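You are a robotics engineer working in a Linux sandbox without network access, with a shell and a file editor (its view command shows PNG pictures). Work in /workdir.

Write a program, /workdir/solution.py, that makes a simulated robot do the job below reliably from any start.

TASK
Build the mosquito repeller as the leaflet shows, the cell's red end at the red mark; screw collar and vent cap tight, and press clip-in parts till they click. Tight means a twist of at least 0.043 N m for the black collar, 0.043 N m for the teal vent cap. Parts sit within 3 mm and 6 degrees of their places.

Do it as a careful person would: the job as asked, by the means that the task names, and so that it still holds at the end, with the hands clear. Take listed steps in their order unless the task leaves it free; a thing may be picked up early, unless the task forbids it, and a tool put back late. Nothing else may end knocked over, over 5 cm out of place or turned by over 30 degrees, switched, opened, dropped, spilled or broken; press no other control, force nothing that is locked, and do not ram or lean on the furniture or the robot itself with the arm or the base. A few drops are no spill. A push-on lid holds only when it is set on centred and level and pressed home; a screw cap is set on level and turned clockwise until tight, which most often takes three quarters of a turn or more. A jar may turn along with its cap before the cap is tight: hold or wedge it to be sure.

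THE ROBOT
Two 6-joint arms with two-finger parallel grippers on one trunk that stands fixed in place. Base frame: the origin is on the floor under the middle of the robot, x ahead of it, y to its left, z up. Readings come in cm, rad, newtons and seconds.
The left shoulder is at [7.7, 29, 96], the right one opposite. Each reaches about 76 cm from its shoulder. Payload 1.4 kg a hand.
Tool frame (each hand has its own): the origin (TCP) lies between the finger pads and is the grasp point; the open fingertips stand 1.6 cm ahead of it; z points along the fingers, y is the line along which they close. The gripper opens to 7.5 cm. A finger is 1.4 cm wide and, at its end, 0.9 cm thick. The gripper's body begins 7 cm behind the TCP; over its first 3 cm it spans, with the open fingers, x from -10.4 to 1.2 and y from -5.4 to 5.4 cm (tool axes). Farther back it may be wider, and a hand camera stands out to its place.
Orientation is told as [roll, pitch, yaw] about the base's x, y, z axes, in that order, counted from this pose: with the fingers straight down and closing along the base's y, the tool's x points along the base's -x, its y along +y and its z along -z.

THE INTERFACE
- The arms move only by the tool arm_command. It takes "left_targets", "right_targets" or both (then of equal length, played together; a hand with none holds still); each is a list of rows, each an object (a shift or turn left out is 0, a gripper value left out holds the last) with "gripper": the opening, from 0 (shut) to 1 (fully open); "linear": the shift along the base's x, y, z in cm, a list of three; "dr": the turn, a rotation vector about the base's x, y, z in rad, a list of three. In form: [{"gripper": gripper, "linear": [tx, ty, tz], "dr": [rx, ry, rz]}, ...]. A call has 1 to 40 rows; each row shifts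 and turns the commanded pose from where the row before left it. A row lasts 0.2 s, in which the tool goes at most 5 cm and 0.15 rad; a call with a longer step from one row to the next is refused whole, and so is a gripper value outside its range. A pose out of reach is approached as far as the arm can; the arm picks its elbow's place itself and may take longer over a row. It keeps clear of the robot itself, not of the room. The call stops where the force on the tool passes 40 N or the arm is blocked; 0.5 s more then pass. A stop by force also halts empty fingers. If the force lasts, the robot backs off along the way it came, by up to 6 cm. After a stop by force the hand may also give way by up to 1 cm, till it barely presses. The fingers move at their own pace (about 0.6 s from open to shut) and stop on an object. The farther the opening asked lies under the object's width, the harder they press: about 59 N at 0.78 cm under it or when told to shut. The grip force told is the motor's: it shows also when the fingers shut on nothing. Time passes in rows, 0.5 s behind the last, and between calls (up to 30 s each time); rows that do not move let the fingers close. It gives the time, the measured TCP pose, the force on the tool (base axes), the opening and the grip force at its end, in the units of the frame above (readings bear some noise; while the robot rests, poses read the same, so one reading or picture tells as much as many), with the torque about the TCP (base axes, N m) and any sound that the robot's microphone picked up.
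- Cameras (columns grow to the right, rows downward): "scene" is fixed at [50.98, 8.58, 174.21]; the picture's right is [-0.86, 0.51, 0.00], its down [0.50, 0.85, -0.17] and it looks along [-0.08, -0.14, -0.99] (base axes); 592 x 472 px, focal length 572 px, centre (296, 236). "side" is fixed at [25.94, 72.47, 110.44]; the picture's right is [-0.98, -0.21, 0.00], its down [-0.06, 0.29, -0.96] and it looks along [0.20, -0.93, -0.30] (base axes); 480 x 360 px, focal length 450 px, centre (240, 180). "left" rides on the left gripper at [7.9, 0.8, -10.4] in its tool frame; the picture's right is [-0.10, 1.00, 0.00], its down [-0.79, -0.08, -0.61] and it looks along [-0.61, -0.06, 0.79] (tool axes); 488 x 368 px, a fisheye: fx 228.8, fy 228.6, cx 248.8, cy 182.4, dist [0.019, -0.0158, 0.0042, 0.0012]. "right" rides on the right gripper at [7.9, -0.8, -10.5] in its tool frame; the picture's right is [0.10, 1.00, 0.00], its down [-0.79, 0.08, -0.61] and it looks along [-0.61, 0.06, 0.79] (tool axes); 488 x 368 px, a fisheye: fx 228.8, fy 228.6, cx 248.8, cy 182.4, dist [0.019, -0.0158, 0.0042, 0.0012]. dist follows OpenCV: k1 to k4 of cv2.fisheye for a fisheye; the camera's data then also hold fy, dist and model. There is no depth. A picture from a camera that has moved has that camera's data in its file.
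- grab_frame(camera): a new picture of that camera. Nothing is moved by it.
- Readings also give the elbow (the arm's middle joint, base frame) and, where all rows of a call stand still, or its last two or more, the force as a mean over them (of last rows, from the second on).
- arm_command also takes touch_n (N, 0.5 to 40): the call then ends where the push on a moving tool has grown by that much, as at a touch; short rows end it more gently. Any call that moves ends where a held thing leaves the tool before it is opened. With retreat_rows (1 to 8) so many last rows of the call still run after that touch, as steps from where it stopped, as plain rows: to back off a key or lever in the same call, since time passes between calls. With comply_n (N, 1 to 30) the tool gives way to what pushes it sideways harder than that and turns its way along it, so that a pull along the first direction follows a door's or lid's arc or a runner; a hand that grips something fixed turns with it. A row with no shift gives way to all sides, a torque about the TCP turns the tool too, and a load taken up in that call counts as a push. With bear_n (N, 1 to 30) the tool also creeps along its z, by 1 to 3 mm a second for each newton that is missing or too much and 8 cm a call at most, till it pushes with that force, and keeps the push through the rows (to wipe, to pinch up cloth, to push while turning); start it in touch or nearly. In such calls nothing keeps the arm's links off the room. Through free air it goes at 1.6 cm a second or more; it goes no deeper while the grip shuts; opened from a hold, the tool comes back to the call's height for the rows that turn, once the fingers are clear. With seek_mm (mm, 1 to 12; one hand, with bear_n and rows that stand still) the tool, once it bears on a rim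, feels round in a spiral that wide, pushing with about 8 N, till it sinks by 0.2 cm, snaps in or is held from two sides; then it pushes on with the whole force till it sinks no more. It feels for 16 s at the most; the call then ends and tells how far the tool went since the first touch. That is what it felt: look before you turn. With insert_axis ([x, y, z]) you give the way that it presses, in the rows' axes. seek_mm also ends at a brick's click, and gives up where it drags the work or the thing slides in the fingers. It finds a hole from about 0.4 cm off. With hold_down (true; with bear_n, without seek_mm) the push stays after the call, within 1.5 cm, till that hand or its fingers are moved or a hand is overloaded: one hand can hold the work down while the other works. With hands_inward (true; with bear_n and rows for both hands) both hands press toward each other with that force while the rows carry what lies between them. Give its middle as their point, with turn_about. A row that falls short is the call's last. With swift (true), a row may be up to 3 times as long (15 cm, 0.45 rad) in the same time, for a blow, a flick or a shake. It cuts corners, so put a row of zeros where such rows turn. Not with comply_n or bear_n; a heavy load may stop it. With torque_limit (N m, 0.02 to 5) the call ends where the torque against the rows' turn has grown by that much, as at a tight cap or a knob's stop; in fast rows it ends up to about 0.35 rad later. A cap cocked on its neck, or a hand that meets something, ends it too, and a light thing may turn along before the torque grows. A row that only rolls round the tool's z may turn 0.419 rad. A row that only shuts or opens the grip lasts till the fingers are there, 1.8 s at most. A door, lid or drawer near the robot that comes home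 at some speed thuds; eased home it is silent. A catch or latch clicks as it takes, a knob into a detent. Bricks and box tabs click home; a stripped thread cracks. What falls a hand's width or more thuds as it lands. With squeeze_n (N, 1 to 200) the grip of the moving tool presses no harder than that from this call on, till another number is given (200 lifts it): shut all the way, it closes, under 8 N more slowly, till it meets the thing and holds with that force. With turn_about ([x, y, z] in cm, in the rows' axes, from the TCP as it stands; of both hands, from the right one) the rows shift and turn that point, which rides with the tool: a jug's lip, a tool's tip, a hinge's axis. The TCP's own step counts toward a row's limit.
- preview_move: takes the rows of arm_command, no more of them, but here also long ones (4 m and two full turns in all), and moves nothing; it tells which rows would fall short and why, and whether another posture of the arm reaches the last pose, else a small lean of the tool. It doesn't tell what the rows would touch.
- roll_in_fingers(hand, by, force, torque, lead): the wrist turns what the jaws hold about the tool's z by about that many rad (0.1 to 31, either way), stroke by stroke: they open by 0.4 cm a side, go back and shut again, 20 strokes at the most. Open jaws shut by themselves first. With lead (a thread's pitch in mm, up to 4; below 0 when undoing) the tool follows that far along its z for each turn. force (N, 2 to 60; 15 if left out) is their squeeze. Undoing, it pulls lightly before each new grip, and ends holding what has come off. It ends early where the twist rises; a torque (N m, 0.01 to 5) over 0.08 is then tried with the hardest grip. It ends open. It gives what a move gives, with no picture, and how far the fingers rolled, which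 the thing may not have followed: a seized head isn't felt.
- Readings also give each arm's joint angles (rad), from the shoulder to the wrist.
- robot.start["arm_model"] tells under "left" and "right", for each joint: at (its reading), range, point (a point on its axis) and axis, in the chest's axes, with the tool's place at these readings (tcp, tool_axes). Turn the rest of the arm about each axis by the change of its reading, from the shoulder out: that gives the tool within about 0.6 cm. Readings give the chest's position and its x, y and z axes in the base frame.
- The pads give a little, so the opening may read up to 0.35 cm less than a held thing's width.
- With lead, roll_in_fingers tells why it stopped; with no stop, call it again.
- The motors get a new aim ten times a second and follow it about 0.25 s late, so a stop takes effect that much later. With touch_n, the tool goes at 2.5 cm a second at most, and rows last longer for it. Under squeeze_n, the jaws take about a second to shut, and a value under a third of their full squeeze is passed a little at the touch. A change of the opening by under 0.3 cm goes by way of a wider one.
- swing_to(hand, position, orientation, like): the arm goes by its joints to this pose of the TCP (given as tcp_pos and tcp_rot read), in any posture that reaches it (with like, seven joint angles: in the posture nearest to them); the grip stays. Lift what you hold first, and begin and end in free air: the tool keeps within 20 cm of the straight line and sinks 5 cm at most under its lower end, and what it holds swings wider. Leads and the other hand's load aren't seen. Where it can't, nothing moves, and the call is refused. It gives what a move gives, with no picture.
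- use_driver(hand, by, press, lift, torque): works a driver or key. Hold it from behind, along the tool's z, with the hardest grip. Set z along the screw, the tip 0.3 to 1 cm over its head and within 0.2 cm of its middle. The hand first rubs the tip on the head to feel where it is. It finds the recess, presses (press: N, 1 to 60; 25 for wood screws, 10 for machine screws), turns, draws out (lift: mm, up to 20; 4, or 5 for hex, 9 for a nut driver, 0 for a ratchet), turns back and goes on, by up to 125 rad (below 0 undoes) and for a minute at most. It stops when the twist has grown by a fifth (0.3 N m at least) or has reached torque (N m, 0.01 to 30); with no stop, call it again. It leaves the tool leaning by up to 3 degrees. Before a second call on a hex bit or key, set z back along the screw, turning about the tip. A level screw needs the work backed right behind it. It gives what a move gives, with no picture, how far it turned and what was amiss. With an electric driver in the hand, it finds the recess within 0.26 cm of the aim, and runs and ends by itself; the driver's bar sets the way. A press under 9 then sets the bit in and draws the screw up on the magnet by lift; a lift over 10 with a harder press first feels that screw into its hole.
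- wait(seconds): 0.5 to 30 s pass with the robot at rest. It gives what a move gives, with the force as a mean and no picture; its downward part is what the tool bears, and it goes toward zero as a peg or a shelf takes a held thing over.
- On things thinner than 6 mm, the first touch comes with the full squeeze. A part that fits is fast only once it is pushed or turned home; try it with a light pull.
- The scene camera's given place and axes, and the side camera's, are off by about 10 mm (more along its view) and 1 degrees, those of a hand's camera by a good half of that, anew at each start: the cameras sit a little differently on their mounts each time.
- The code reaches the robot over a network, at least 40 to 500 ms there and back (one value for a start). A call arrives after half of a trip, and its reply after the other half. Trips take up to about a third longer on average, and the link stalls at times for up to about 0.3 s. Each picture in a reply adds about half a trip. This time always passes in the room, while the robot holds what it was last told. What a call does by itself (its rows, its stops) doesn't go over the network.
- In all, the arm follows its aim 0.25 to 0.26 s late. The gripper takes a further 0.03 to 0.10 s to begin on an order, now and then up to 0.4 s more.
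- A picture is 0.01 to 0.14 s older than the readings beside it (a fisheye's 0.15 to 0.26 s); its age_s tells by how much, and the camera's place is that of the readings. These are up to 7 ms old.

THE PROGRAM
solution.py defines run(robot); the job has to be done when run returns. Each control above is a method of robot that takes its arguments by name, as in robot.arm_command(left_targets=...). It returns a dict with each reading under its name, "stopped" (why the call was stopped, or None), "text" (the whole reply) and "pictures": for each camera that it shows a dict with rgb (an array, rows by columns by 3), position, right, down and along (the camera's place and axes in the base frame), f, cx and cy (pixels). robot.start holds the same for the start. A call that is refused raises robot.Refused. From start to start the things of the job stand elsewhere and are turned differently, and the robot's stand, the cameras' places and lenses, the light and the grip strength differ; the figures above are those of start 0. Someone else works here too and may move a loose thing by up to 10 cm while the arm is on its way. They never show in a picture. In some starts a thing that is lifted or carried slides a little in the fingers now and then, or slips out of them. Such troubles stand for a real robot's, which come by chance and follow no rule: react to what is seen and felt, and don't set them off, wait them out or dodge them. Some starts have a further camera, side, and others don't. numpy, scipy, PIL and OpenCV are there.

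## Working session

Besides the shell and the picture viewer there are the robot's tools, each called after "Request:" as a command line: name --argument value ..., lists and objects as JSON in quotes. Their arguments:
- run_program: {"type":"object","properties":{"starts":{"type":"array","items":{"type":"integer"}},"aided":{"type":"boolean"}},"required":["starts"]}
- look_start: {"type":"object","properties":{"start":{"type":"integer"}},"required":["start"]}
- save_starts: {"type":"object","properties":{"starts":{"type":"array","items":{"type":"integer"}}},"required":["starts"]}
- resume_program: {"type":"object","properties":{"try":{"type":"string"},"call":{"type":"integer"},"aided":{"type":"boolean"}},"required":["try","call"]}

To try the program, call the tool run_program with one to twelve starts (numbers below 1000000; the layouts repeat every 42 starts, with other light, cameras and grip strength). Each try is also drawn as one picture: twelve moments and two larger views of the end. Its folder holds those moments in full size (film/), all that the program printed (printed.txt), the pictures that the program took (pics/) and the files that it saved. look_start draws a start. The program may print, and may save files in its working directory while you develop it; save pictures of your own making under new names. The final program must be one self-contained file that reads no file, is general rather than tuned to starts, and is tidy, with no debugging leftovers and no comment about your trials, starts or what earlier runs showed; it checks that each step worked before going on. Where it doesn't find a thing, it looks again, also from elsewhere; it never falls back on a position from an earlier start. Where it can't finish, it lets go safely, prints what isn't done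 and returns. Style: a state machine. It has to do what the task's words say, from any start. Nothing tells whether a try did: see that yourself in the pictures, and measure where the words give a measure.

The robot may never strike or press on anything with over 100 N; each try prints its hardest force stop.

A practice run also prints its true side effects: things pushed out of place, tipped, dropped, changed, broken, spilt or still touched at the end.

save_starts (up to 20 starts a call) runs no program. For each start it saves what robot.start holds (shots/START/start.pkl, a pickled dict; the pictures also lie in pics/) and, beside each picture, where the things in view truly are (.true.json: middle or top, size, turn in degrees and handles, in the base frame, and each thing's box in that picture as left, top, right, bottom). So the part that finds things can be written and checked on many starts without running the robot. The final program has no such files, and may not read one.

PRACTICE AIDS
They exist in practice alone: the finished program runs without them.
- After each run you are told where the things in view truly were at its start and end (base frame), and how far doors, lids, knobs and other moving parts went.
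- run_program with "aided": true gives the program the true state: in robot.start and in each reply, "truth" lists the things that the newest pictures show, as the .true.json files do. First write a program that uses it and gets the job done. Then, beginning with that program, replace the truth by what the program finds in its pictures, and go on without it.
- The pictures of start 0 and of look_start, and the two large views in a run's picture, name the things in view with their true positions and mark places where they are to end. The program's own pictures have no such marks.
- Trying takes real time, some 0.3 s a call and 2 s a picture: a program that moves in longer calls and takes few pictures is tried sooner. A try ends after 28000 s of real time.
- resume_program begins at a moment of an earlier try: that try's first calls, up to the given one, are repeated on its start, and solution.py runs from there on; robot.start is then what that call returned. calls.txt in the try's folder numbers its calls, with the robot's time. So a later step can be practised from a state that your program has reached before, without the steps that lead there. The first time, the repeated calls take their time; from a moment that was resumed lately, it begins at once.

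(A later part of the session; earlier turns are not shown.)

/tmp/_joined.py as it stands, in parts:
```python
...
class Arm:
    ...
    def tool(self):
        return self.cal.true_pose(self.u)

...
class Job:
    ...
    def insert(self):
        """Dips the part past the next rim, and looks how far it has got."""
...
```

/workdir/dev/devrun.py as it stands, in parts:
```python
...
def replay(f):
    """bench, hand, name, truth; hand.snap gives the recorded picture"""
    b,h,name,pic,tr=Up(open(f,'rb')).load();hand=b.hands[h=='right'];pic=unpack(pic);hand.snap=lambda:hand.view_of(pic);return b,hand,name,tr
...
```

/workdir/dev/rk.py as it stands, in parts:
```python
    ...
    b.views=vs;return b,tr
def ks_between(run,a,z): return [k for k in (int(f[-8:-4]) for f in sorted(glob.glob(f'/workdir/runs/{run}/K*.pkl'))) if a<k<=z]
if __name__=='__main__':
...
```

Request:
run_program --starts '[846,847,848,858,867,869,875,877,864,855,872,865]' --aided true

```text
start 846: the program ran to its end; ended at 1565 s after 748 calls; force stops 0; side effects: none; picture: runs/045_start846/film.png
truly, at the start (base frame, cm): weighted heater foot middle [42.1, 10.3, 76.6], turned -89.0 degrees; green heater cell middle [44.8, -28.5, 77.1], turned -90.0 degrees; amber refill middle [40.6, -15.5, 79.1], turned -20.0 degrees; beige wick middle [46.0, -22.0, 79.4], turned -90.0 degrees; teal cell cover middle [32.3, -38.2, 75.9], turned 80.0 degrees; white wick holder middle [41.3, -1.8, 75.7], turned -166.0 degrees; black collar middle [46.7, -34.4, 76.1], turned 7.0 degrees; white heater shell middle [30.0, -7.4, 80.1], turned 34.0 degrees; brown heating ring middle [30.7, 8.5, 76.1], turned -9.0 degrees; teal vent cap middle [47.6, -2.0, 77.2], turned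 168.0 degrees; orange button cap middle [29.7, 0.9, 75.8], turned 150.0 degrees; green lamp lens middle [41.4, -38.4, 75.8], turned -65.0 degrees; grey parts pad middle [38.8, -17.5, 75.7], turned -90.0 degrees; mosquito repeller leaflet middle [61.5, -8.0, 88.3], turned -90.0 degrees
truly, at the end (base frame, cm): weighted heater foot middle [42.1, 10.3, 76.6], turned -89.0 degrees; green heater cell middle [42.1, 8.2, 77.4], turned -89.0 degrees; amber refill middle [42.1, 13.9, 79.7], turned 91.0 degrees; beige wick middle [42.1, 13.9, 81.7], turned -113.0 degrees; teal cell cover middle [42.2, 8.1, 77.9], turned 91.0 degrees; white wick holder middle [42.1, 13.9, 82.5], turned -94.0 degrees; black collar middle [42.1, 13.9, 82.4], turned 67.0 degrees; white heater shell middle [42.1, 13.9, 81.1], turned -89.0 degrees; brown heating ring middle [42.1, 13.9, 84.9], turned 91.0 degrees; teal vent cap middle [42.1, 13.9, 85.4], turned 84.0 degrees; orange button cap middle [40.3, 4.5, 77.6], turned 83.0 degrees; green lamp lens middle [44.3, 4.6, 77.6], turned -78.0 degrees; grey parts pad middle [38.8, -17.5, 75.7], turned -90.0 degrees

start 847: the program ran to its end; ended at 2228 s after 1040 calls; force stops 0; side effects: none; picture: runs/045_start847/film.png
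truly, at the start (base frame, cm): weighted heater foot middle [40.6, 17.2, 76.6], turned -179.0 degrees; green heater cell middle [49.8, -23.5, 77.1], turned -90.0 degrees; amber refill middle [43.9, -3.1, 79.1], turned -65.0 degrees; beige wick middle [51.0, -17.0, 79.4], turned -90.0 degrees; teal cell cover middle [31.3, -26.0, 76.6], turned -52.0 degrees; white wick holder middle [35.2, 3.0, 75.7], turned 39.0 degrees; black collar middle [45.7, -33.1, 76.1], turned -179.0 degrees; white heater shell middle [36.8, -9.6, 80.1], turned -161.0 degrees; brown heating ring middle [51.6, 4.1, 76.1], turned 163.0 degrees; teal vent cap middle [44.7, -9.0, 77.6], turned 1.0 degrees; orange button cap middle [52.9, 18.6, 75.8], turned 32.0 degrees; green lamp lens middle [48.7, -27.7, 75.8], turned -26.0 degrees; grey parts pad middle [43.8, -12.5, 75.7], turned -90.0 degrees; mosquito repeller leaflet middle [66.5, -3.0, 88.3], turned -90.0 degrees
truly, at the end (base frame, cm): weighted heater foot middle [40.6, 17.3, 76.6], turned -179.0 degrees; green heater cell middle [38.5, 17.3, 77.4], turned -179.0 degrees; amber refill middle [44.2, 17.6, 79.9], turned 1.0 degrees; beige wick middle [44.2, 17.8, 81.8], turned 14.0 degrees; teal cell cover middle [38.4, 17.3, 77.9], turned -180.0 degrees; white wick holder middle [44.2, 18.0, 82.7], turned 109.0 degrees; black collar middle [44.2, 18.0, 82.5], turned 125.0 degrees; white heater shell middle [44.2, 18.1, 81.5], turned 2.0 degrees; brown heating ring middle [44.2, 18.7, 85.2], turned 1.0 degrees; teal vent cap middle [44.2, 18.8, 85.7], turned -150.0 degrees; orange button cap middle [34.8, 19.2, 77.6], turned -59.0 degrees; green lamp lens middle [34.8, 15.2, 77.6], turned -153.0 degrees; grey parts pad middle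 [43.8, -12.5, 75.7], turned -90.0 degrees

start 848: the program ran to its end; ended at 1867 s after 919 calls; force stops 0; side effects: none; picture: runs/045_start848/film.png
truly, at the start (base frame, cm): weighted heater foot middle [41.7, 28.5, 76.6], turned 78.0 degrees; green heater cell middle [44.8, -13.5, 77.1], turned -90.0 degrees; amber refill middle [30.0, 17.0, 77.7], turned -171.0 degrees; beige wick middle [46.0, -7.0, 79.4], turned -90.0 degrees; teal cell cover middle [38.3, -25.4, 75.9], turned 30.0 degrees; white wick holder middle [46.9, 14.9, 75.7], turned 144.0 degrees; black collar middle [27.4, -21.4, 76.1], turned 53.0 degrees; white heater shell middle [30.8, 7.3, 80.1], turned -137.0 degrees; brown heating ring middle [38.8, -0.7, 77.1], turned -90.0 degrees; teal vent cap middle [45.8, 1.0, 77.6], turned 31.0 degrees; orange button cap middle [31.3, -0.7, 76.6], turned -90.0 degrees; green lamp lens middle [31.3, -17.4, 76.6], turned 114.0 degrees; grey parts pad middle [38.8, -2.5, 75.7], turned -90.0 degrees; mosquito repeller leaflet middle [61.5, 7.0, 88.3], turned -90.0 degrees
truly, at the end (base frame, cm): weighted heater foot middle [41.8, 28.3, 76.6], turned 77.0 degrees; green heater cell middle [42.4, 30.5, 77.4], turned 77.0 degrees; amber refill middle [41.1, 24.8, 79.7], turned 77.0 degrees; beige wick middle [41.1, 24.8, 81.6], turned 60.0 degrees; teal cell cover middle [42.4, 30.4, 77.9], turned -103.0 degrees; white wick holder middle [41.1, 24.8, 82.5], turned -169.0 degrees; black collar middle [41.1, 24.8, 82.4], turned 1.0 degrees; white heater shell middle [41.0, 24.8, 81.1], turned -103.0 degrees; brown heating ring middle [41.0, 24.8, 84.9], turned 75.0 degrees; teal vent cap middle [41.0, 24.8,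 85.4], turned -26.0 degrees; orange button cap middle [45.1, 33.5, 77.6], turned -106.0 degrees; green lamp lens middle [41.2, 34.4, 77.6], turned -72.0 degrees

start 858: the program ran to its end; ended at 1670 s after 847 calls; force stops 0; side effects: none; picture: runs/045_start858/film.png
truly, at the start (base frame, cm): weighted heater foot middle [45.6, 13.0, 76.6], turned -12.0 degrees; green heater cell middle [49.8, -28.5, 77.1], turned -90.0 degrees; amber refill middle [33.5, 3.1, 77.7], turned 169.0 degrees; beige wick middle [51.0, -22.0, 79.4], turned -90.0 degrees; teal cell cover middle [51.8, -36.9, 75.9], turned -72.0 degrees; white wick holder middle [36.7, -1.5, 75.8], turned 134.0 degrees; black collar middle [36.0, -27.1, 77.5], turned -132.0 degrees; white heater shell middle [45.1, -9.2, 80.1], turned -176.0 degrees; brown heating ring middle [43.8, -15.7, 77.1], turned -90.0 degrees; teal vent cap middle [45.7, 0.8, 76.2], turned -97.0 degrees; orange button cap middle [53.8, 2.1, 75.8], turned 144.0 degrees; green lamp lens middle [44.7, -39.1, 75.8], turned -26.0 degrees; grey parts pad middle [43.8, -17.5, 75.7], turned -90.0 degrees; mosquito repeller leaflet middle [66.5, -8.0, 88.3], turned -90.0 degrees
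truly, at the end (base frame, cm): weighted heater foot middle [45.6, 13.0, 76.6], turned -12.0 degrees; green heater cell middle [47.8, 12.5, 77.4], turned -12.0 degrees; amber refill middle [42.1, 13.7, 79.7], turned 168.0 degrees; beige wick middle [42.0, 13.7, 81.7], turned 26.0 degrees; teal cell cover middle [47.8, 12.6, 77.9], turned -11.0 degrees; white wick holder middle [42.1, 13.7, 82.5], turned -30.0 degrees; black collar middle [42.1, 13.7, 82.4], turned -82.0 degrees; white heater shell middle [42.1, 13.7, 81.1], turned -12.0 degrees; brown heating ring middle [42.1, 13.7, 84.9], turned 168.0 degrees; teal vent cap middle [42.1, 13.7, 85.4], turned 8.0 degrees; orange button cap middle [50.9, 9.9, 77.6], turned 164.0 degrees; green lamp lens middle [51.7, 13.8, 77.6], turned 11.0 degrees; grey parts pad middle [43.8, -17.5, 75.7], turned -90.0 degrees

start 867: the program ran to its end; ended at 1987 s after 875 calls; force stops 0; side effects: none; picture: runs/045_start867/film.png
truly, at the start (base frame, cm): weighted heater foot middle [48.9, 6.3, 76.6], turned -97.0 degrees; green heater cell middle [54.8, -33.5, 77.1], turned -90.0 degrees; amber refill middle [40.9, -8.2, 79.1], turned 120.0 degrees; beige wick middle [56.0, -27.0, 79.4], turned -90.0 degrees; teal cell cover middle [39.6, -38.2, 76.1], turned -133.0 degrees; white wick holder middle [47.9, -4.8, 75.7], turned 64.0 degrees; black collar middle [51.7, -38.9, 76.1], turned -179.0 degrees; white heater shell middle [37.6, -1.0, 78.7], turned -175.0 degrees; brown heating ring middle [48.8, -20.7, 77.1], turned -90.0 degrees; teal vent cap middle [55.1, -10.3, 77.6], turned 4.0 degrees; orange button cap middle [58.3, -1.1, 75.8], turned -18.0 degrees; green lamp lens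 middle [36.7, -26.8, 75.8], turned 145.0 degrees; grey parts pad middle [48.8, -22.5, 75.7], turned -90.0 degrees
truly, at the end (base frame, cm): weighted heater foot middle [43.5, 13.7, 76.6], turned -97.0 degrees; green heater cell middle [43.1, 11.4, 77.4], turned -97.0 degrees; amber refill middle [44.0, 17.3, 79.7], turned -97.0 degrees; beige wick middle [44.0, 17.2, 81.7], turned 26.0 degrees; teal cell cover middle [43.2, 11.5, 77.9], turned -98.0 degrees; white wick holder middle [44.0, 17.3, 82.5], turned -56.0 degrees; black collar middle [44.0, 17.3, 82.4], turned 78.0 degrees; white heater shell middle [43.9, 17.2, 81.1], turned 82.0 degrees; brown heating ring middle [43.9, 17.2, 84.9], turned 81.0 degrees; teal vent cap middle [43.9, 17.2, 85.4], turned -50.0 degrees; orange button cap middle [40.7, 8.2, 77.6], turned -63.0 degrees; green lamp lens middle [44.7, 7.7, 77.6], turned 108.0 degrees; grey parts pad middle [48.8, -22.5, 75.7], turned -90.0 degrees

start 869: the program ran to its end; ended at 2413 s after 1150 calls; force stops 0; side effects: none; picture: runs/045_start869/film.png
truly, at the start (base frame, cm): weighted heater foot middle [48.3, 5.6, 76.6], turned -93.0 degrees; green heater cell middle [54.8, -33.5, 77.1], turned -90.0 degrees; amber refill middle [57.4, 3.1, 77.7], turned -90.0 degrees; beige wick middle [56.0, -27.0, 79.4], turned -90.0 degrees; teal cell cover middle [46.9, -41.2, 76.4], turned -14.0 degrees; white wick holder middle [47.6, -5.9, 75.7], turned 51.0 degrees; black collar middle [39.5, -33.5, 77.5], turned 171.0 degrees; white heater shell middle [55.3, -10.0, 80.1], turned -97.0 degrees; brown heating ring middle [48.8, -20.7, 77.1], turned -90.0 degrees; teal vent cap middle [38.4, -2.7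, 76.2], turned 74.0 degrees; orange button cap middle [56.5, -2.6, 75.8], turned -179.0 degrees; green lamp lens middle [58.5, -43.2, 75.8], turned -6.0 degrees; grey parts pad middle [48.8, -22.5, 75.7], turned -90.0 degrees
truly, at the end (base frame, cm): weighted heater foot middle [42.1, 11.1, 76.6], turned -93.0 degrees; green heater cell middle [42.0, 8.8, 77.4], turned -93.0 degrees; amber refill middle [42.3, 14.6, 79.7], turned 87.0 degrees; beige wick middle [42.3, 14.6, 81.7], turned 120.0 degrees; teal cell cover middle [42.0, 8.9, 77.9], turned 87.0 degrees; white wick holder middle [42.3, 14.6, 82.5], turned 90.0 degrees; black collar middle [42.3, 14.6, 82.4], turned 125.0 degrees; white heater shell middle [42.3, 14.6, 81.1], turned -94.0 degrees; brown heating ring middle [42.3, 14.6, 84.9], turned 88.0 degrees; teal vent cap middle [42.3, 14.6, 85.4], turned -166.0 degrees; orange button cap middle [39.8, 5.4, 77.6], turned 43.0 degrees; green lamp lens middle [43.8, 5.1, 77.6], turned 65.0 degrees; grey parts pad middle [48.9, -22.5, 75.7], turned -90.0 degrees

start 875: the program ran to its end; ended at 1871 s after 816 calls; force stops 0; side effects: none; picture: runs/045_start875/film.png
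truly, at the start (base frame, cm): weighted heater foot middle [41.5, 8.8, 76.6], turned -65.0 degrees; green heater cell middle [49.8, -28.5, 77.1], turned -90.0 degrees; amber refill middle [50.2, -14.5, 79.1], turned -104.0 degrees; beige wick middle [51.0, -22.0, 79.4], turned -90.0 degrees; teal cell cover middle [38.3, -28.5, 76.8], turned -90.0 degrees; white wick holder middle [36.3, -7.7, 76.5], turned -90.0 degrees; black collar middle [47.2, -33.6, 76.7], turned -85.0 degrees; white heater shell middle [51.0, -7.7, 80.1], turned -90.0 degrees; brown heating ring middle [43.8, -15.7, 77.1], turned -90.0 degrees; teal vent cap middle [43.3, -7.7, 77.6], turned -90.0 degrees; orange button cap middle [36.3, -15.7, 76.6], turned -90.0 degrees; green lamp lens middle [37.0, -38.6, 75.8], turned -67.0 degrees; grey parts pad middle [43.8, -17.5, 75.7], turned -90.0 degrees; mosquito repeller leaflet middle [66.5, -8.0, 88.3], turned -90.0 degrees
truly, at the end (base frame, cm): weighted heater foot middle [41.5, 8.8, 76.6], turned -65.0 degrees; green heater cell middle [42.5, 6.9, 77.4], turned -65.0 degrees; amber refill middle [39.9, 12.0, 79.7], turned 115.0 degrees; beige wick middle [39.9, 12.1, 81.7], turned 161.0 degrees; teal cell cover middle [42.4, 6.8, 77.9], turned -65.0 degrees; white wick holder middle [39.9, 12.0, 82.5], turned -145.0 degrees; black collar middle [39.9, 12.0, 82.4], turned 55.0 degrees; white heater shell middle [40.0, 12.0, 81.1], turned 115.0 degrees; brown heating ring middle [40.0, 12.0, 84.9], turned -63.0 degrees; teal vent cap middle [40.0, 12.0, 85.4], turned -2.0 degrees; orange button cap middle [42.2, 2.7, 77.6], turned 37.0 degrees; green lamp lens middle [45.8, 4.4, 77.6], turned -67.0 degrees; grey parts pad middle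 [43.8, -17.5, 75.7], turned -90.0 degrees

start 877: the program ran to its end; ended at 2752 s after 1264 calls; force stops 0; side effects: mh cover is still touched; picture: runs/045_start877/film.png
truly, at the start (base frame, cm): weighted heater foot middle [46.4, 14.0, 76.6], turned 89.0 degrees; green heater cell middle [49.8, -28.5, 77.1], turned -90.0 degrees; amber refill middle [41.8, 2.3, 76.5], turned 32.0 degrees; beige wick middle [51.0, -22.0, 79.4], turned -90.0 degrees; teal cell cover middle [38.3, -28.5, 76.8], turned -90.0 degrees; white wick holder middle [36.3, -7.7, 76.5], turned -90.0 degrees; black collar middle [52.7, -33.8, 76.1], turned 24.0 degrees; white heater shell middle [41.7, -9.6, 80.1], turned -5.0 degrees; brown heating ring middle [43.8, -15.7, 77.1], turned -90.0 degrees; teal vent cap middle [33.3, 2.2, 76.2], turned -104.0 degrees; orange button cap middle [39.5, -1.3, 75.8], turned -168.0 degrees; green lamp lens middle [44.0, -36.3, 75.8], turned 75.0 degrees; grey parts pad middle [43.8, -17.5, 75.7], turned -90.0 degrees; mosquito repeller leaflet middle [66.5, -8.0, 88.3], turned -90.0 degrees
truly, at the end (base frame, cm): weighted heater foot middle [40.9, 16.8, 76.6], turned 87.0 degrees; green heater cell middle [41.1, 19.0, 77.4], turned 87.0 degrees; amber refill middle [40.8, 13.2, 79.7], turned -93.0 degrees; beige wick middle [40.7, 13.2, 81.6], turned 144.0 degrees; teal cell cover middle [41.1, 19.0, 77.9], turned 87.0 degrees; white wick holder middle [40.8, 13.2, 82.5], turned -7.0 degrees; black collar middle [40.8, 13.2, 82.4], turned 87.0 degrees; white heater shell middle [40.7, 13.2, 81.1], turned -94.0 degrees; brown heating ring middle [40.7, 13.2, 84.9], turned 86.0 degrees; teal vent cap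 middle [40.7, 13.2, 85.8], turned -112.0 degrees; orange button cap middle [37.6, 0.6, 75.8], turned -49.0 degrees; green lamp lens middle [39.3, 22.7, 77.6], turned 11.0 degrees; grey parts pad middle [43.8, -17.5, 75.7], turned -90.0 degrees; mosquito repeller leaflet middle [66.5, -8.0, 88.3], turned -90.0 degrees

start 864: the program ran to its end; ended at 1754 s after 825 calls; force stops 0; side effects: none; picture: runs/045_start864/film.png
truly, at the start (base frame, cm): weighted heater foot middle [44.0, 20.0, 76.6], turned -90.0 degrees; green heater cell middle [49.8, -18.5, 77.1], turned -90.0 degrees; amber refill middle [53.3, 17.3, 77.7], turned 179.0 degrees; beige wick middle [51.0, -12.0, 79.4], turned -90.0 degrees; teal cell cover middle [33.0, -25.9, 75.9], turned -88.0 degrees; white wick holder middle [33.2, 8.1, 75.7], turned -64.0 degrees; black collar middle [38.8, -26.9, 76.1], turned 82.0 degrees; white heater shell middle [33.7, 17.0, 78.7], turned -148.0 degrees; brown heating ring middle [43.8, -5.7, 77.1], turned -90.0 degrees; teal vent cap middle [44.1, 8.4, 77.1], turned -118.0 degrees; orange button cap middle [36.3, -5.7, 76.6], turned -90.0 degrees; green lamp lens middle [49.3, -27.2, 75.8], turned 161.0 degrees; grey parts pad middle [43.8, -7.5, 75.7], turned -90.0 degrees
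truly, at the end (base frame, cm): weighted heater foot middle [44.0, 20.0, 76.6], turned -90.0 degrees; green heater cell middle [43.9, 17.8, 77.4], turned -90.0 degrees; amber refill middle [44.0, 23.7, 79.7], turned -90.0 degrees; beige wick middle [44.0, 23.6, 81.6], turned -50.0 degrees; teal cell cover middle [44.0, 17.8, 77.9], turned -90.0 degrees; white wick holder middle [44.0, 23.7, 82.5], turned 7.0 degrees; black collar middle [44.0, 23.7, 82.4], turned 54.0 degrees; white heater shell middle [44.0, 23.6, 81.1], turned 89.0 degrees; brown heating ring middle [44.0, 23.6, 84.9], turned 90.0 degrees; teal vent cap middle [44.0, 23.6, 85.4], turned 161.0 degrees; orange button cap middle [42.0, 14.2, 77.6], turned -38.0 degrees; green lamp lens middle [46.0, 14.2, 77.6], turned -100.0 degrees

start 855: the program ran to its end; ended at 2371 s after 1134 calls; force stops 0; side effects: none; picture: runs/045_start855/film.png
truly, at the start (base frame, cm): weighted heater foot middle [48.6, 23.9, 76.6], turned 2.0 degrees; green heater cell middle [54.8, -18.5, 77.1], turned -90.0 degrees; amber refill middle [46.6, 12.3, 76.5], turned -155.0 degrees; beige wick middle [56.0, -12.0, 79.4], turned -90.0 degrees; teal cell cover middle [43.3, -18.5, 76.8], turned -90.0 degrees; white wick holder middle [41.3, 2.3, 76.5], turned -90.0 degrees; black collar middle [41.4, -27.4, 76.1], turned 126.0 degrees; white heater shell middle [57.1, -4.1, 80.1], turned 66.0 degrees; brown heating ring middle [48.8, -5.7, 77.1], turned -90.0 degrees; teal vent cap middle [38.5, -5.8, 77.6], turned 141.0 degrees; orange button cap middle [42.0, 9.4, 75.9], turned 3.0 degrees; green lamp lens middle [41.5, -25.0, 75.8], turned -149.0 degrees; grey parts pad middle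 [48.8, -7.5, 75.7], turned -90.0 degrees; mosquito repeller leaflet middle [71.5, 2.0, 88.3], turned -90.0 degrees
truly, at the end (base frame, cm): weighted heater foot middle [44.0, 23.9, 76.6], turned 2.0 degrees; green heater cell middle [46.2, 24.0, 77.4], turned 2.0 degrees; amber refill middle [40.3, 23.7, 79.7], turned 2.0 degrees; beige wick middle [40.3, 23.8, 81.7], turned -121.0 degrees; teal cell cover middle [46.2, 24.0, 77.9], turned 2.0 degrees; white wick holder middle [40.3, 23.7, 82.5], turned -85.0 degrees; black collar middle [40.3, 23.7, 82.4], turned -71.0 degrees; white heater shell middle [40.4, 23.8, 81.1], turned 1.0 degrees; brown heating ring middle [40.4, 23.8, 84.9], turned -1.0 degrees; teal vent cap middle [40.4, 23.8, 85.4], turned -65.0 degrees; orange button cap middle [49.8, 22.1, 77.6], turned -133.0 degrees; green lamp lens middle [49.7, 26.1, 77.6], turned 14.0 degrees

start 872: the program ran to its end; ended at 2017 s after 945 calls; force stops 0; side effects: none; picture: runs/045_start872/film.png
truly, at the start (base frame, cm): weighted heater foot middle [46.5, 6.4, 76.6], turned 70.0 degrees; green heater cell middle [54.8, -33.5, 77.1], turned -90.0 degrees; amber refill middle [58.7, -5.1, 77.7], turned -95.0 degrees; beige wick middle [56.0, -27.0, 79.4], turned -90.0 degrees; teal cell cover middle [41.8, -45.2, 75.9], turned 37.0 degrees; white wick holder middle [53.7, -5.5, 75.7], turned 35.0 degrees; black collar middle [34.4, -25.7, 76.3], turned -77.0 degrees; white heater shell middle [55.7, -18.9, 80.1], turned 113.0 degrees; brown heating ring middle [48.8, -20.7, 77.1], turned -90.0 degrees; teal vent cap middle [36.7, -19.3, 77.3], turned 132.0 degrees; orange button cap middle [44.4, -3.6, 75.8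], turned 128.0 degrees; green lamp lens middle [35.7, -34.9, 75.6], turned 89.0 degrees; grey parts pad middle [48.8, -22.5, 75.7], turned -90.0 degrees
truly, at the end (base frame, cm): weighted heater foot middle [42.9, 12.8, 76.6], turned 69.0 degrees; green heater cell middle [43.6, 14.9, 77.4], turned 69.0 degrees; amber refill middle [41.5, 9.4, 79.7], turned -111.0 degrees; beige wick middle [41.5, 9.4, 81.7], turned -100.0 degrees; teal cell cover middle [43.6, 14.9, 77.9], turned -111.0 degrees; white wick holder middle [41.5, 9.4, 82.5], turned -6.0 degrees; black collar middle [41.5, 9.4, 82.4], turned 125.0 degrees; white heater shell middle [41.6, 9.4, 81.1], turned 68.0 degrees; brown heating ring middle [41.6, 9.4, 84.9], turned -111.0 degrees; teal vent cap middle [41.6, 9.4, 85.4], turned 112.0 degrees; orange button cap middle [46.8, 17.5, 77.6], turned -53.0 degrees; green lamp lens middle [43.0, 18.9, 77.6], turned 36.0 degrees; grey parts pad middle [48.8, -22.5, 75.7], turned -90.0 degrees

start 865: the program ran to its end; ended at 2214 s after 1093 calls; force stops 0; side effects: none; picture: runs/045_start865/film.png
truly, at the start (base frame, cm): weighted heater foot middle [51.9, 21.4, 76.6], turned -98.0 degrees; green heater cell middle [54.8, -18.5, 77.1], turned -90.0 degrees; amber refill middle [41.7, -0.3, 79.1], turned -91.0 degrees; beige wick middle [56.0, -12.0, 79.4], turned -90.0 degrees; teal cell cover middle [43.8, -30.6, 75.9], turned 69.0 degrees; white wick holder middle [37.9, 17.4, 75.7], turned 77.0 degrees; black collar middle [51.5, -10.3, 77.5], turned 158.0 degrees; white heater shell middle [59.4, 12.1, 78.7], turned 180.0 degrees; brown heating ring middle [46.9, 8.7, 76.1], turned -63.0 degrees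; teal vent cap middle [52.3, -0.5, 77.6], turned 161.0 degrees; orange button cap middle [41.6, 17.6, 75.8], turned -105.0 degrees; green lamp lens middle [37.1, -16.9, 76.5], turned -134.0 degrees; grey parts pad middle [48.8, -7.5, 75.7], turned -90.0 degrees; mosquito repeller leaflet middle [71.5, 2.0, 88.3], turned -90.0 degrees
truly, at the end (base frame, cm): weighted heater foot middle [46.7, 28.9, 76.6], turned -99.0 degrees; green heater cell middle [46.3, 26.8, 77.4], turned -99.0 degrees; amber refill middle [47.2, 32.4, 79.7], turned -99.0 degrees; beige wick middle [47.3, 32.4, 81.7], turned -52.0 degrees; teal cell cover middle [46.3, 26.7, 77.9], turned -99.0 degrees; white wick holder middle [47.2, 32.4, 82.5], turned 116.0 degrees; black collar middle [47.2, 32.4, 82.4], turned 25.0 degrees; white heater shell middle [47.3, 32.5, 81.1], turned -100.0 degrees; brown heating ring middle [47.3, 32.5, 84.9], turned 81.0 degrees; teal vent cap middle [47.3, 32.5, 85.4], turned -82.0 degrees; orange button cap middle [43.8, 23.5, 77.6], turned -160.0 degrees; green lamp lens middle [47.7, 22.9, 77.6], turned 161.0 degrees
```

```bash
cd /workdir; python3 dev/sm.py 045
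```

```text
== 846 L6
cell#33: rs lF C^ R | cover#113: rF C~ C^ +snap R | lens#172: rF C~ +snap R | button#230: lF P +snap R | refill#266: rs lF R | holder#343: lF +snap R | collar#380: rs lF screw R <collar is not home yet> grip_again screw R | wick#543: rF30 R | shell#592: lF P +snap R | ring#638: lF +snap R | cap#673: lF28 +pop screw R H +snap FINISH#747
== 847 L7
?lens | cell#33: rs lF R | cover#108: rs lF +snap R | lens#166: rs40 lF P +snap R | button#235: lF P C~ P +snap R | refill#295: lF R | holder#341: lF C~ P +snap R | collar#397: rs lF C~ screw R | wick#547: rF40 C C~ C^ C*2 C^ R <wick is not home yet> ?wick*3 <no grip takes wick to its place> ?wick <no grip takes wick to its place> ?wick*2 <no grip takes wick to its place> ?wick <no grip takes wick to its place> ?wick <no grip takes wick to its place> <SKIP wick> | shell#733: lF P +snap R | ring#797: lF P +snap,pop R H +snap | cap#862: lF +pop screw +snap +pop R H*8 <a clip has not been heard to click> FINISH#1039
== 848 L8
?cover | cell#33: rs <no longer in its place: lamp lens> aside lF C^ R ?cover*3 | cover#152: rs26 <fingers missed cell cover> rs26 lF +snap R | lens#256: rs30 lF P +snap R | button#321: lF <button cap sits badly in fingers> aside lF P +snap R | refill#409: lF C^ R | holder#462: lF P +snap R | collar#499: lF screw R | wick#590: lF R | shell#638: lF P +snap R | ring#693: lF +snap,pop R H +snap | cap#741: lF +pop screw <vent cap is not between fingers> R H +snap <vent cap is not home yet> grip_again +pop screw R H +snap +pop H*4 +snap FINISH#918
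== 855 L15
slide_foot | cell#52: rs lF R | cover#126: rs lF +snap R | lens#179: rs45 rs rs30 lF P +snap R | button#306: ls ls30 <no longer in its place: heater foot> aside ls ls30 lF P +snap R | refill#455: ls40 lF R <refill is not home yet> ?refill lF R | holder#575: lF +snap R | collar#608: rs lF <collar sits badly in fingers> aside lF screw R | wick#777: rF50 C^ R | shell#845: rs30 lF C C~*4 C^ P +snap R | ring#1021: lF +snap R | cap#1066: lF +pop screw R H +snap FINISH#1133
== 858 L18
cell#33: rs rs40 lF R | cover#135: rs lF +snap R | lens#199: rs <no longer in its place: lamp lens> rs lF P +snap R | button#276: lF P C^ P +snap R | refill#326: lF R | holder#372: ls27 lF P +snap R | collar#440: rs lF screw R | wick#547: rF30 C^*3 R | shell#614: rs lF P +snap R | ring#692: rs lF +snap R | cap#765: lF +pop screw R H +snap FINISH#846
== 864 L24
cell#33: rs lF C~*2 R | cover#145: rs40 !right hand out of reach, <right arm did not get through: out of reach> rs ls40 lF +snap R | lens#269: rs lF +snap R | button#331: lF C~ P +snap R | refill#398: lF R | holder#445: lF P +snap R | collar#482: rs lF screw R | wick#594: lF40 R | shell#649: lF P +snap R | ring#698: lF +snap,pop R H +snap | cap#752: lF +pop screw R H +snap FINISH#824
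== 865 L25
slide_foot <fingers missed heater foot> slide_foot | cell#69: rs lF R | cover#143: rs <no longer in its place: lamp lens> ?lens rs lF P +snap R | lens#235: rs40 rs ls30 lF <no longer in its place: lamp lens> rs rs30 lF P +snap R | button#454: lF P +snap R | refill#493: lF R | holder#541: lF +snap R | collar#595: rs lF C^ C C^ C screw R | wick#779: lF40 R | shell#829: ls57 lF +snap R | ring#924: lF +snap,pop R H +snap | cap#989: lF screw +pop +snap +pop R H +snap FINISH#1092
== 867 L27
slide_foot | cell#55: rs lF C^ R | cover#133: rs35 lF +snap R | lens#197: rs40 lF P +snap R | button#262: rs30 lF P +snap R | refill#324: lF R | holder#371: rs lF C +snap^ R | collar#441: rs lF screw R | wick#560: rF40 C^*2 R | shell#629: lF C~ P +snap R | ring#701: rs lF +snap R | cap#772: rs lF +pop screw R H +snap FINISH#874
== 869 L29
?cover slide_foot | cell#54: rF C^*6 C R ?cover | cover#160: rF C~ +snap R | lens#225: rF P C^ P C^ P R H +snap | button#299: ls30 lF P +snap R | refill#364: ls30 lF R | holder#439: rs lF P +snap R | collar#508: rs lF C^ screw R | wick#623: rF30 <wick sits badly in fingers> aside ?wick rs rF40 <fingers missed wick> rs ?wick <wick is not where it was> rF40 <fingers missed wick> rs rF40 C C^*2 R | shell#890: rs40 ls40 lF +snap R | ring#1001: rs lF +snap R | cap#1079: lF +pop screw R H +snap FINISH#1149
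== 872 L32
slide_foot | cell#53: rs lF R | cover#124: rs lF P +snap R | lens#188: rs40 lF P +snap R | button#250: rs30 rs26 lF P C^ P +snap R | refill#370: rs40 lF R | holder#458: rs lF P +snap R | collar#530: rs50 lF screw R | wick#647: rF30 R | shell#694: rs lF P +snap R | ring#766: rs lF C +snap^ +pop R H +snap | cap#863: lF30 +pop screw R H +snap FINISH#944
== 875 L35
cell#33: rs lF C^ R | cover#118: rF C^ C <cell cover sits badly in fingers> aside rF +snap R | lens#200: rF P +snap R | button#237: rF P +snap R | refill#273: rs lF R | holder#354: lF P +snap R | collar#393: rs lF C~ screw R | wick#521: rF R | shell#581: rs lF P +snap R | ring#667: rs lF +snap R | cap#743: lF +pop screw R H +snap FINISH#815
== 877 L37
?button slide_foot | cell#55: rs lF C~ C^ R | cover#159: rs lF P +snap R | lens#221: rs lF +snap R | button#294: lF <fingers missed button cap> lF <fingers missed button cap> lF <fingers missed button cap> lfree32 <fingers missed button cap> ?button <button cap is not where it was> rs <fingers missed button cap> <SKIP button> | refill#442: rs rs40 lF R | holder#547: lF C^ P +snap R | collar#597: rs lF screw R | wick#729: rF C*6 <wick sits badly in fingers> aside <there is no free way for right hand> aside ?wick rs rF40 <fingers missed wick> rs rF40 <fingers missed wick> rs rF40 <fingers missed wick> rs rF40 C^*2 C C~ C^ R | shell#1109: lF P +snap R | ring#1164: rs lF +snap R | cap#1235: lF +pop screw <LIMIT>
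```

```bash
cd /workdir/runs; sed -n '/^PICK #295/,/^PICK #733/p' 045_start847/log.txt | cut -c1-220 | grep -v "^  rub"; echo; sed -n '/^PICK #729/,/^PICK #1109/p' 045_start877/log.txt | cut -c1-200 | grep -v "^  rub"
```

```text
PICK #295 refill left final tilt=0 0.99
RELEASE #326 [-0.1 -0.9 -0.7] r1.2/0.7 err [-0.3 -0.2 -1.6] t0 -3.60 -0.14 z2.0-7.5 t2 y-180
  seen refill 2 0.99 rise -0.05 -3.60 -0.04 z2.0-7.4 t0 y-180
PICK #341 holder left final tilt=10 2.52
CAUGHT #365 [0.1 0.7 6.7] r0.9/0.9 err [1.5 -0.3 0.9] t2 -3.70 0.06 z7.4-8.8 t1 y-73
PRESS #384 [0.7 -0.9 1.7] r0.9/1.1 err [1.2 -0.4 -0.1] t1 -3.60 -0.14 z6.9-8.4 t2 y-73
   !!  heard: snap
RELEASE #386 [0.2 -0.4 0.0] r0.9/1.1 err [0.6 -0.7 0.2] t1 -3.60 -0.14 z6.8-8.2 t1 y-73
PICK #397 collar right stop tilt=0 3.63
PICK #433 collar left final tilt=0 0.31
CAUGHT #461 [-0.4 0.2 19.6] r0.8/0.8 err [0.9 -0.4 0.5] t1 -3.70 -0.04 z8.2-10.5 t1 y-55
SCREW #487 [0.7 -0.6 5.8] r1.0/0.9 err [0.8 -0.7 -0.4] t2 -3.60 -0.14 z6.9-9.2 t1 y-56
  twists 1.4:0.04 0.5:0.06 1.4:0.05 1.4:0.03 1.1:0.06 1.5:0.05 1.4:0.04 1.1:0.04 1.4:0.06 0.4:0.07 0.4:0.11 0.4:0.13 0.4:0.19 0.0:STOP
RELEASE #531 [-0.7 -0.3 -1.1] r1.0/0.9 err [1.0 0.0 -1.2] t1 -3.70 -0.04 z6.3-8.6 t1 y-57
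  seen collar 2 0.96 rise -0.08 -3.60 -0.04 z6.3-8.5 t0 y-57
PICK #547 wick right final tilt=40 13.03
CAUGHT #573 [3.2 4.4 60.0] r0.7/0.9 err [1.5 0.7 -1.5] t3 -3.50 0.16 z8.5-17.0 t0 y-153
CAUGHT #587 [0.0 0.8 57.2] r0.7/0.8 err [2.1 0.0 -1.3] t1 -3.60 -0.04 z8.2-16.7 t3 y-153
CAUGHT #607 [-1.6 -1.9 63.9] r0.7/0.9 err [3.0 0.0 2.4] t2 -3.81 -0.33 z8.5-17.0 t2 y-153
CAUGHT #614 [-4.6 -5.6 61.3] r0.6/0.9 err [1.0 -0.2 -0.5] t6 -3.81 -0.33 z8.5-17.0 t2 y-153
CAUGHT #630 [4.8 5.4 60.8] r0.7/1.0 err [1.5 -0.3 -0.8] t1 -3.19 0.36 z8.5-17.0 t4 y-154
CAUGHT #646 [-0.4 -0.7 57.4] r0.6/0.9 err [1.2 0.3 -0.2] t0 -3.70 -0.14 z8.2-16.7 t3 y-158
RELEASE #657 [0.4 1.1 -0.2] r0.5/0.8 err [0.9 -0.9 -0.8] t0 -3.50 -0.04 z2.4-10.9 t3 y-158
  seen wick 2 0.72 rise -0.01 -3.50 -0.04 z2.4-10.9 t3 y-158
the wick is not home yet
  search wick 0.83 [-59.4 -46.2 -63.6] tilt 90/3 yaw 1/23.0
  search wick 0.73 [-59.0 -46.2 -63.6] tilt 90/3 yaw -179/23.0
  search wick 0.93 [-67.0 -49.9 -54.0] tilt 90/3 yaw 95/23.0
no grip takes the wick to its place
RECOVER #686
  search wick 1.06 [-65.0 -49.2 -55.4] tilt 90/3 yaw -88/23.0
no grip takes the wick to its place
RECOVER #694
  search wick 0.55 [-113.8 -0.3 -42.7] tilt 89/3 yaw 7/23.0
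  search wick 0.82 [-110.4 -4.7 -54.3] tilt 90/3 yaw 2/23.0
no grip takes the wick to its place
RECOVER #708
  search wick 0.88 [-107.7 2.3 -60.5] tilt 90/3 yaw -178/23.0
no grip takes the wick to its place
RECOVER #716
  search wick 0.81 [-108.6 6.3 -59.2] tilt 89/3 yaw -178/23.0
no grip takes the wick to its place
RECOVER #724
SKIP wick
PICK #733 shell left final tilt=0 0.89

PICK #729 wick right final tilt=20 5.04
CAUGHT #755 [17.0 -3.2 43.8] r-0.2/1.2 err [-0.5 -0.8 0.1] t3 -2.19 -0.31 z6.7-15.3 t4 y-106
CAUGHT #764 [14.0 -2.1 40.4] r0.3/1.2 err [-0.1 0.3 -0.3] t2 -2.30 -0.12 z6.4-14.9 t3 y-107
CAUGHT #773 [9.5 -5.4 43.1] r-0.5/0.9 err [0.1 0.2 0.4] t3 -2.69 -0.34 z6.6-15.1 t3 y-108
CAUGHT #782 [12.7 -5.7 39.9] r-0.1/1.3 err [0.2 -0.4 0.2] t2 -2.48 -0.43 z6.3-14.9 t3 y-108
CAUGHT #791 [20.3 -8.5 38.1] r0.0/1.2 err [0.2 -0.7 0.4] t4 -1.87 -0.70 z6.2-14.7 t5 y-108
CAUGHT #800 [18.5 -6.3 55.8] r1.1/1.3 err [-0.2 -0.1 1.0] t4 -2.08 -0.51 z7.9-16.4 t5 y-108
the wick sits badly in the fingers
PUT_ASIDE #801
there is no free way for the right hand
RECOVER #801
PUT_ASIDE #803
  search wick 0.76 [6.7 9.4 -0.6] tilt 90/90 yaw -125/145.0
PICK #822 wick right stop tilt=20 26.71
PICK #854 wick right final tilt=40 21.15
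the fingers missed the wick
RECOVER #866
PICK #875 wick right stop tilt=1 25.53
PICK #907 wick right final tilt=40 20.63
the fingers missed the wick
RECOVER #919
PICK #928 wick right stop tilt=1 25.54
PICK #956 wick right final tilt=40 22.17
the fingers missed the wick
RECOVER #968
PICK #977 wick right stop tilt=1 26.05
PICK #1005 wick right final tilt=40 22.60
CAUGHT #1033 [0.3 -0.4 60.0] r0.6/1.3 err [-2.5 0.8 -1.7] t1 -3.42 0.22 z8.5-17.0 t177 y58
CAUGHT #1040 [-3.6 -3.3 56.8] r0.7/1.1 err [-2.6 1.1 -1.0] t2 -3.71 0.01 z8.1-16.6 t179 y58
CAUGHT #1045 [-5.9 -6.2 51.7] r0.2/1.0 err [-2.8 -0.0 0.9] t3 -3.79 -0.30 z7.5-16.0 t178 y57
CAUGHT #1057 [3.4 2.2 61.7] r0.0/1.3 err [-2.9 0.5 -0.0] t2 -3.13 0.44 z8.5-17.1 t176 y59
CAUGHT #1074 [1.1 2.3 60.8] r0.0/1.3 err [-2.4 0.7 -0.9] t1 -3.33 0.43 z8.5-17.0 t178 y58
RELEASE #1091 [-0.6 0.5 -0.7] r0.9/1.3 err [-0.4 0.5 -1.4] t0 -3.61 0.11 z2.4-10.9 t180 y57
  seen wick 2 0.93 rise -0.18 -3.61 0.01 z2.4-10.9 t179 y57
PICK #1109 shell left final tilt=20 3.45
```

```bash
cd /workdir/runs; sed -n '1,/^PICK #55/p;/^PICK #294/,/^PICK #442/p' 045_start877/log.txt | cut -c1-200; echo;  sed -n '/^PICK #623/,/^PICK #890/p' 045_start869/log.txt | cut -c1-200 | grep -v "^  rub"
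```

```text
SURVEY #0
  search button 0.70 [2.2 -2.5 0.6] tilt 66/0 yaw 118/-168.0
SLIDE_FOOT #26
PICK #55 cell right stop tilt=20 6.00
PICK #294 button left final tilt=5 3.20
the fingers missed the button cap
RECOVER #307
PICK #317 button left final tilt=5 4.94
the fingers missed the button cap
RECOVER #330
PICK #340 button left final tilt=10 6.95
the fingers missed the button cap
RECOVER #353
PICK #375 button left free tilt=32 3.77
the fingers missed the button cap
RECOVER #389
  search button 0.01 [47.0 -0.2 0.0] tilt 0/63 yaw -11/-48.0
the button cap is not where it was
RECOVER #399
PICK #420 button right stop tilt=21 9.30
the fingers missed the button cap
RECOVER #432
SKIP button
PICK #442 refill right stop tilt=10 13.44

PICK #623 wick right final tilt=30 8.52
the wick sits badly in the fingers
PUT_ASIDE #643
  search wick 0.82 [6.5 3.6 -0.6] tilt 90/90 yaw 36/127.0
PICK #659 wick right stop tilt=1 25.22
PICK #684 wick right final tilt=40 20.38
the fingers missed the wick
RECOVER #696
PICK #706 wick right stop tilt=1 25.27
  search wick -0.22 [-33.0 62.1 38.5] tilt 0/90 yaw 6/-22.0
the wick is not where it was
RECOVER #734
PICK #748 wick right final tilt=40 21.87
the fingers missed the wick
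RECOVER #760
PICK #769 wick right stop tilt=1 25.26
PICK #798 wick right final tilt=40 22.01
CAUGHT #831 [2.6 -4.5 57.3] r0.0/1.2 err [0.6 -0.6 -4.5] t1 -3.38 -0.38 z8.5-17.0 t179 y-145
CAUGHT #847 [0.7 -3.0 56.1] r0.5/1.2 err [-0.5 -0.8 -2.7] t0 -3.59 -0.29 z8.2-16.7 t180 y-145
CAUGHT #852 [0.7 -1.9 57.3] r0.5/1.2 err [-0.5 -0.9 -1.5] t0 -3.60 -0.19 z8.2-16.7 t179 y-146
RELEASE #865 [3.3 -0.8 1.4] r0.3/1.2 err [-1.0 -0.0 0.7] t1 -3.40 -0.08 z2.5-11.0 t179 y-146
  seen wick 2 0.92 rise 0.06 -3.60 -0.09 z2.4-10.9 t179 y-147
PICK #890 shell right stop tilt=40 15.56
```

```bash
cd /workdir; cat dev/rp.py; python3 dev/rp.py runs/045_start877 left 300-308 | cut -c1-220;  python3 dev/rp.py runs/045_start877 left 326-331| cut -c1-220; python3 dev/rp.py runs/045_start877 right 742-756| cut -c1-220; ls runs/045_start877/L0{30,32,35,38,42}*
```

```text
"""rp.py RUN hand a-b c-d : compact replies"""
import re,sys
run,h=sys.argv[1:3];rs=[range(int(a),int(b)+1) for a,b in (x.split('-') for x in sys.argv[3:])]
for l in open(f'/workdir/runs/{run}/replies.txt'):
    p=l.strip().split(' | ');n=int(p[0])
    if any(n in r for r in rs):
        print(n,p[1][:5],p[2][:70] if p[1] not in('swing_to','wait','grab_frame') and p[2]!='{}' else '',*[x.replace(h+'_','').strip()[:130] for x in p[3:] if x.startswith(h+'_') and not re.search('rot|grasp',x) or not re.match('left|right|clock|stopped: None',x)])
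runs/045_start877/L0301_button.png
runs/045_start877/L0321_button.png
runs/045_start877/L0324_button.png
runs/045_start877/L0383_button.png
runs/045_start877/L0423_button.png
runs/045_start877/L0426_button.pngTraceback (most recent call last):
  File "/workdir/dev/rp.py", line 4, in <module>
    for l in open(f'/workdir/runs/{run}/replies.txt'):
             ~~~~^^^^^^^^^^^^^^^^^^^^^^^^^^^^^^^^^^^^
FileNotFoundError: [Errno 2] No such file or directory: '/workdir/runs/runs/045_start877/replies.txt'
Traceback (most recent call last):
  File "/workdir/dev/rp.py", line 4, in <module>
    for l in open(f'/workdir/runs/{run}/replies.txt'):
             ~~~~^^^^^^^^^^^^^^^^^^^^^^^^^^^^^^^^^^^^
FileNotFoundError: [Errno 2] No such file or directory: '/workdir/runs/runs/045_start877/replies.txt'
Traceback (most recent call last):
  File "/workdir/dev/rp.py", line 4, in <module>
    for l in open(f'/workdir/runs/{run}/replies.txt'):
             ~~~~^^^^^^^^^^^^^^^^^^^^^^^^^^^^^^^^^^^^
FileNotFoundError: [Errno 2] No such file or directory: '/workdir/runs/runs/045_start877/replies.txt'
ls: cannot access 'runs/045_start877/L035*': No such file or directory
```

```bash
cd /workdir; python3 dev/rp.py 045_start877 left 302-307 | cut -c1-220;  python3 dev/rp.py 045_start877 left 327-330| cut -c1-220; grep -E "^(74[2-9]|75[0-5]) " runs/045_start877/replies.txt | cut -c1-100 | head -0; cat > dev/_t.py <<'E'
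import sys;sys.path.insert(0,'/workdir/dev')
from devrun import *
for run,a,b in (('045_start877',735,800),('045_start869',630,643),('045_start847',560,580)):
    for f in sorted(glob.glob(f'/workdir/runs/{run}/K*.pkl')):
        n=int(f[-8:-4])
        if a<=n<=b:
            B,h,name,tr=replay(f);print(n,h.name,h.u,'margins',np.minimum(h.u-h.chain.low,h.chain.high-h.u),'x',h.cal.x[:6],h.tool[:3,3])
print(h.chain.low,h.chain.high)
E
python3 dev/_t.py; python3 - <<'E'
import cv2,numpy as np
fs=['0301','0321','0324','0383','0423','0426']
ims=[cv2.imread(f'/workdir/runs/045_start877/L{f}_button.png') for f in fs]
cv2.imwrite('/workdir/v/a.png',np.vstack([np.hstack(ims[:3]),np.hstack(ims[3:])]))
E
```

```text
302 arm_c  tcp_pos: [39.48, -2.2, 78.7] ft_force: [0.6, 0.4, 1.0] ft_torque: [0.1, -0.08, 0.02] gripper_width: 2.24
303 arm_c  tcp_pos: [39.51, -2.17, 78.7] ft_force: [-0.2, 0.3, 1.5] ft_torque: [0.08, -0.06, 0.0] gripper_width: 2.24
304 arm_c  tcp_pos: [39.52, -2.15, 78.7] ft_force: [0.0, 0.6, 1.6] ft_torque: [0.08, -0.05, 0.0] gripper_width: 2.24
305 arm_c  tcp_pos: [39.53, -2.14, 78.68] ft_force: [-2.0, 2.3, 1.5] ft_torque: [0.01, -0.11, 0.02] gripper_width: 2.25
306 arm_c  tcp_pos: [39.54, -2.14, 78.68] ft_force: [-2.8, 1.5, 1.1] ft_torque: [0.05, -0.11, 0.06] gripper_width: 2.29
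307 arm_c {'squeeze_n': 40} tcp_pos: [39.55, -2.25, 78.73] ft_force: [0.0, -1.4, 1.3] mean force: [-0.44, 0.02, 1.08] ft_torque: [0.01, 0.03, 0.0] gripper_width: 0.01
327 arm_c  tcp_pos: [39.72, -2.93, 78.81] ft_force: [0.2, 0.6, 0.7] ft_torque: [-0.03, -0.02, 0.01] gripper_width: 2.22
328 arm_c  tcp_pos: [39.75, -2.91, 78.81] ft_force: [1.8, -1.3, 1.1] ft_torque: [-0.01, -0.02, -0.01] gripper_width: 2.22
329 arm_c  tcp_pos: [39.73, -2.94, 78.81] ft_force: [1.8, -1.3, 1.0] ft_torque: [0.02, 0.02, -0.01] gripper_width: 2.22
330 arm_c {'squeeze_n': 40} tcp_pos: [39.82, -2.99, 78.85] ft_force: [3.3, -3.0, 1.4] mean force: [1.91, -1.74, 0.96] ft_torque: [0.08, 0.06, -0.01] gripper_width: 0.02
735 right [ 0.39  0.9  -0.39 -0.47 -0.28  1.2 ] margins [2.63 1.16 0.66 0.44 1.26 0.86] x [ 0.01 -0.03 -0.01  0.09 -0.05  0.03] [ 52.03 -23.14  83.89]
746 right [ 1.08  1.14 -1.11 -0.22 -0.34  1.78] margins [ 1.93  0.92 -0.06  0.18  1.2   0.28] x [ 0.01 -0.03 -0.01  0.09 -0.05  0.03] [42.58 11.64 90.17]
755 right [ 1.1   1.22 -1.3  -0.17 -0.29  1.77] margins [ 1.92  0.84 -0.25  0.13  1.24  0.28] x [ 0.01 -0.03 -0.01  0.09 -0.05  0.03] [42.15 13.52 90.54]
764 right [ 1.11  1.2  -1.25 -0.19 -0.32  1.76] margins [ 1.91  0.86 -0.2   0.16  1.22  0.3 ] x [ 0.02 -0.04 -0.01  0.1  -0.05  0.02] [41.81 13.29 90.29]
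773 right [ 1.1   1.18 -1.19 -0.21 -0.34  1.76] margins [ 1.91  0.88 -0.14  0.18  1.2   0.3 ] x [ 0.02 -0.05 -0.01  0.1  -0.05  0.02] [41.93 12.84 90.35]
782 right [ 1.1   1.23 -1.29 -0.17 -0.32  1.77] margins [ 1.92  0.83 -0.24  0.13  1.22  0.29] x [ 0.02 -0.05 -0.01  0.11 -0.05  0.02] [42.   12.96 89.81]
791 right [ 1.1   1.23 -1.28 -0.2  -0.31  1.77] margins [ 1.92  0.83 -0.23  0.17  1.23  0.29] x [ 0.02 -0.06 -0.01  0.11 -0.05  0.02] [42.18 13.53 89.6 ]
800 right [ 1.1   1.2  -1.3  -0.17 -0.31  1.77] margins [ 1.92  0.86 -0.25  0.14  1.23  0.29] x [ 0.02 -0.06 -0.01  0.11 -0.05  0.02] [42.02 13.35 91.59]
641 right [ 0.7   0.85 -0.42 -0.8   0.44 -2.04] margins [2.32 1.21 0.63 0.76 1.1  0.02] x [-0.   -0.01 -0.01  0.04 -0.01 -0.03] [41.91 12.79 89.21]
563 right [ 0.89  0.87 -0.7  -0.92  0.04  0.05] margins [2.13 1.19 0.35 0.88 1.5  2.01] x [-0.   -0.03  0.01  0.03 -0.    0.01] [42.42 16.78 92.96]
566 right [ 0.89  0.88 -0.67 -0.94  0.06  0.05] margins [2.13 1.18 0.38 0.9  1.48 2.01] x [-0.   -0.03  0.    0.03 -0.    0.01] [41.82 16.9  91.84]
569 right [ 0.89  0.88 -0.67 -0.95  0.07  0.05] margins [2.13 1.18 0.38 0.92 1.47 2.01] x [-0.   -0.03  0.    0.03 -0.    0.01] [41.97 17.24 92.08]
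573 right [ 0.89  0.88 -0.67 -0.96  0.07  0.05] margins [2.13 1.18 0.38 0.92 1.47 2.01] x [-0.   -0.03  0.    0.03 -0.    0.01] [41.97 17.22 91.75]
580 right [ 0.89  0.82 -0.53 -1.1   0.07  0.05] margins [2.13 1.24 0.52 1.06 1.47 2.01] x [-0.   -0.03  0.    0.03 -0.    0.01] [42.15 17.43 92.15]
[-2.58 -1.54 -1.05 -3.11 -1.54 -2.06] [ 3.02  2.06  1.48 -0.03  1.54  2.06]
```

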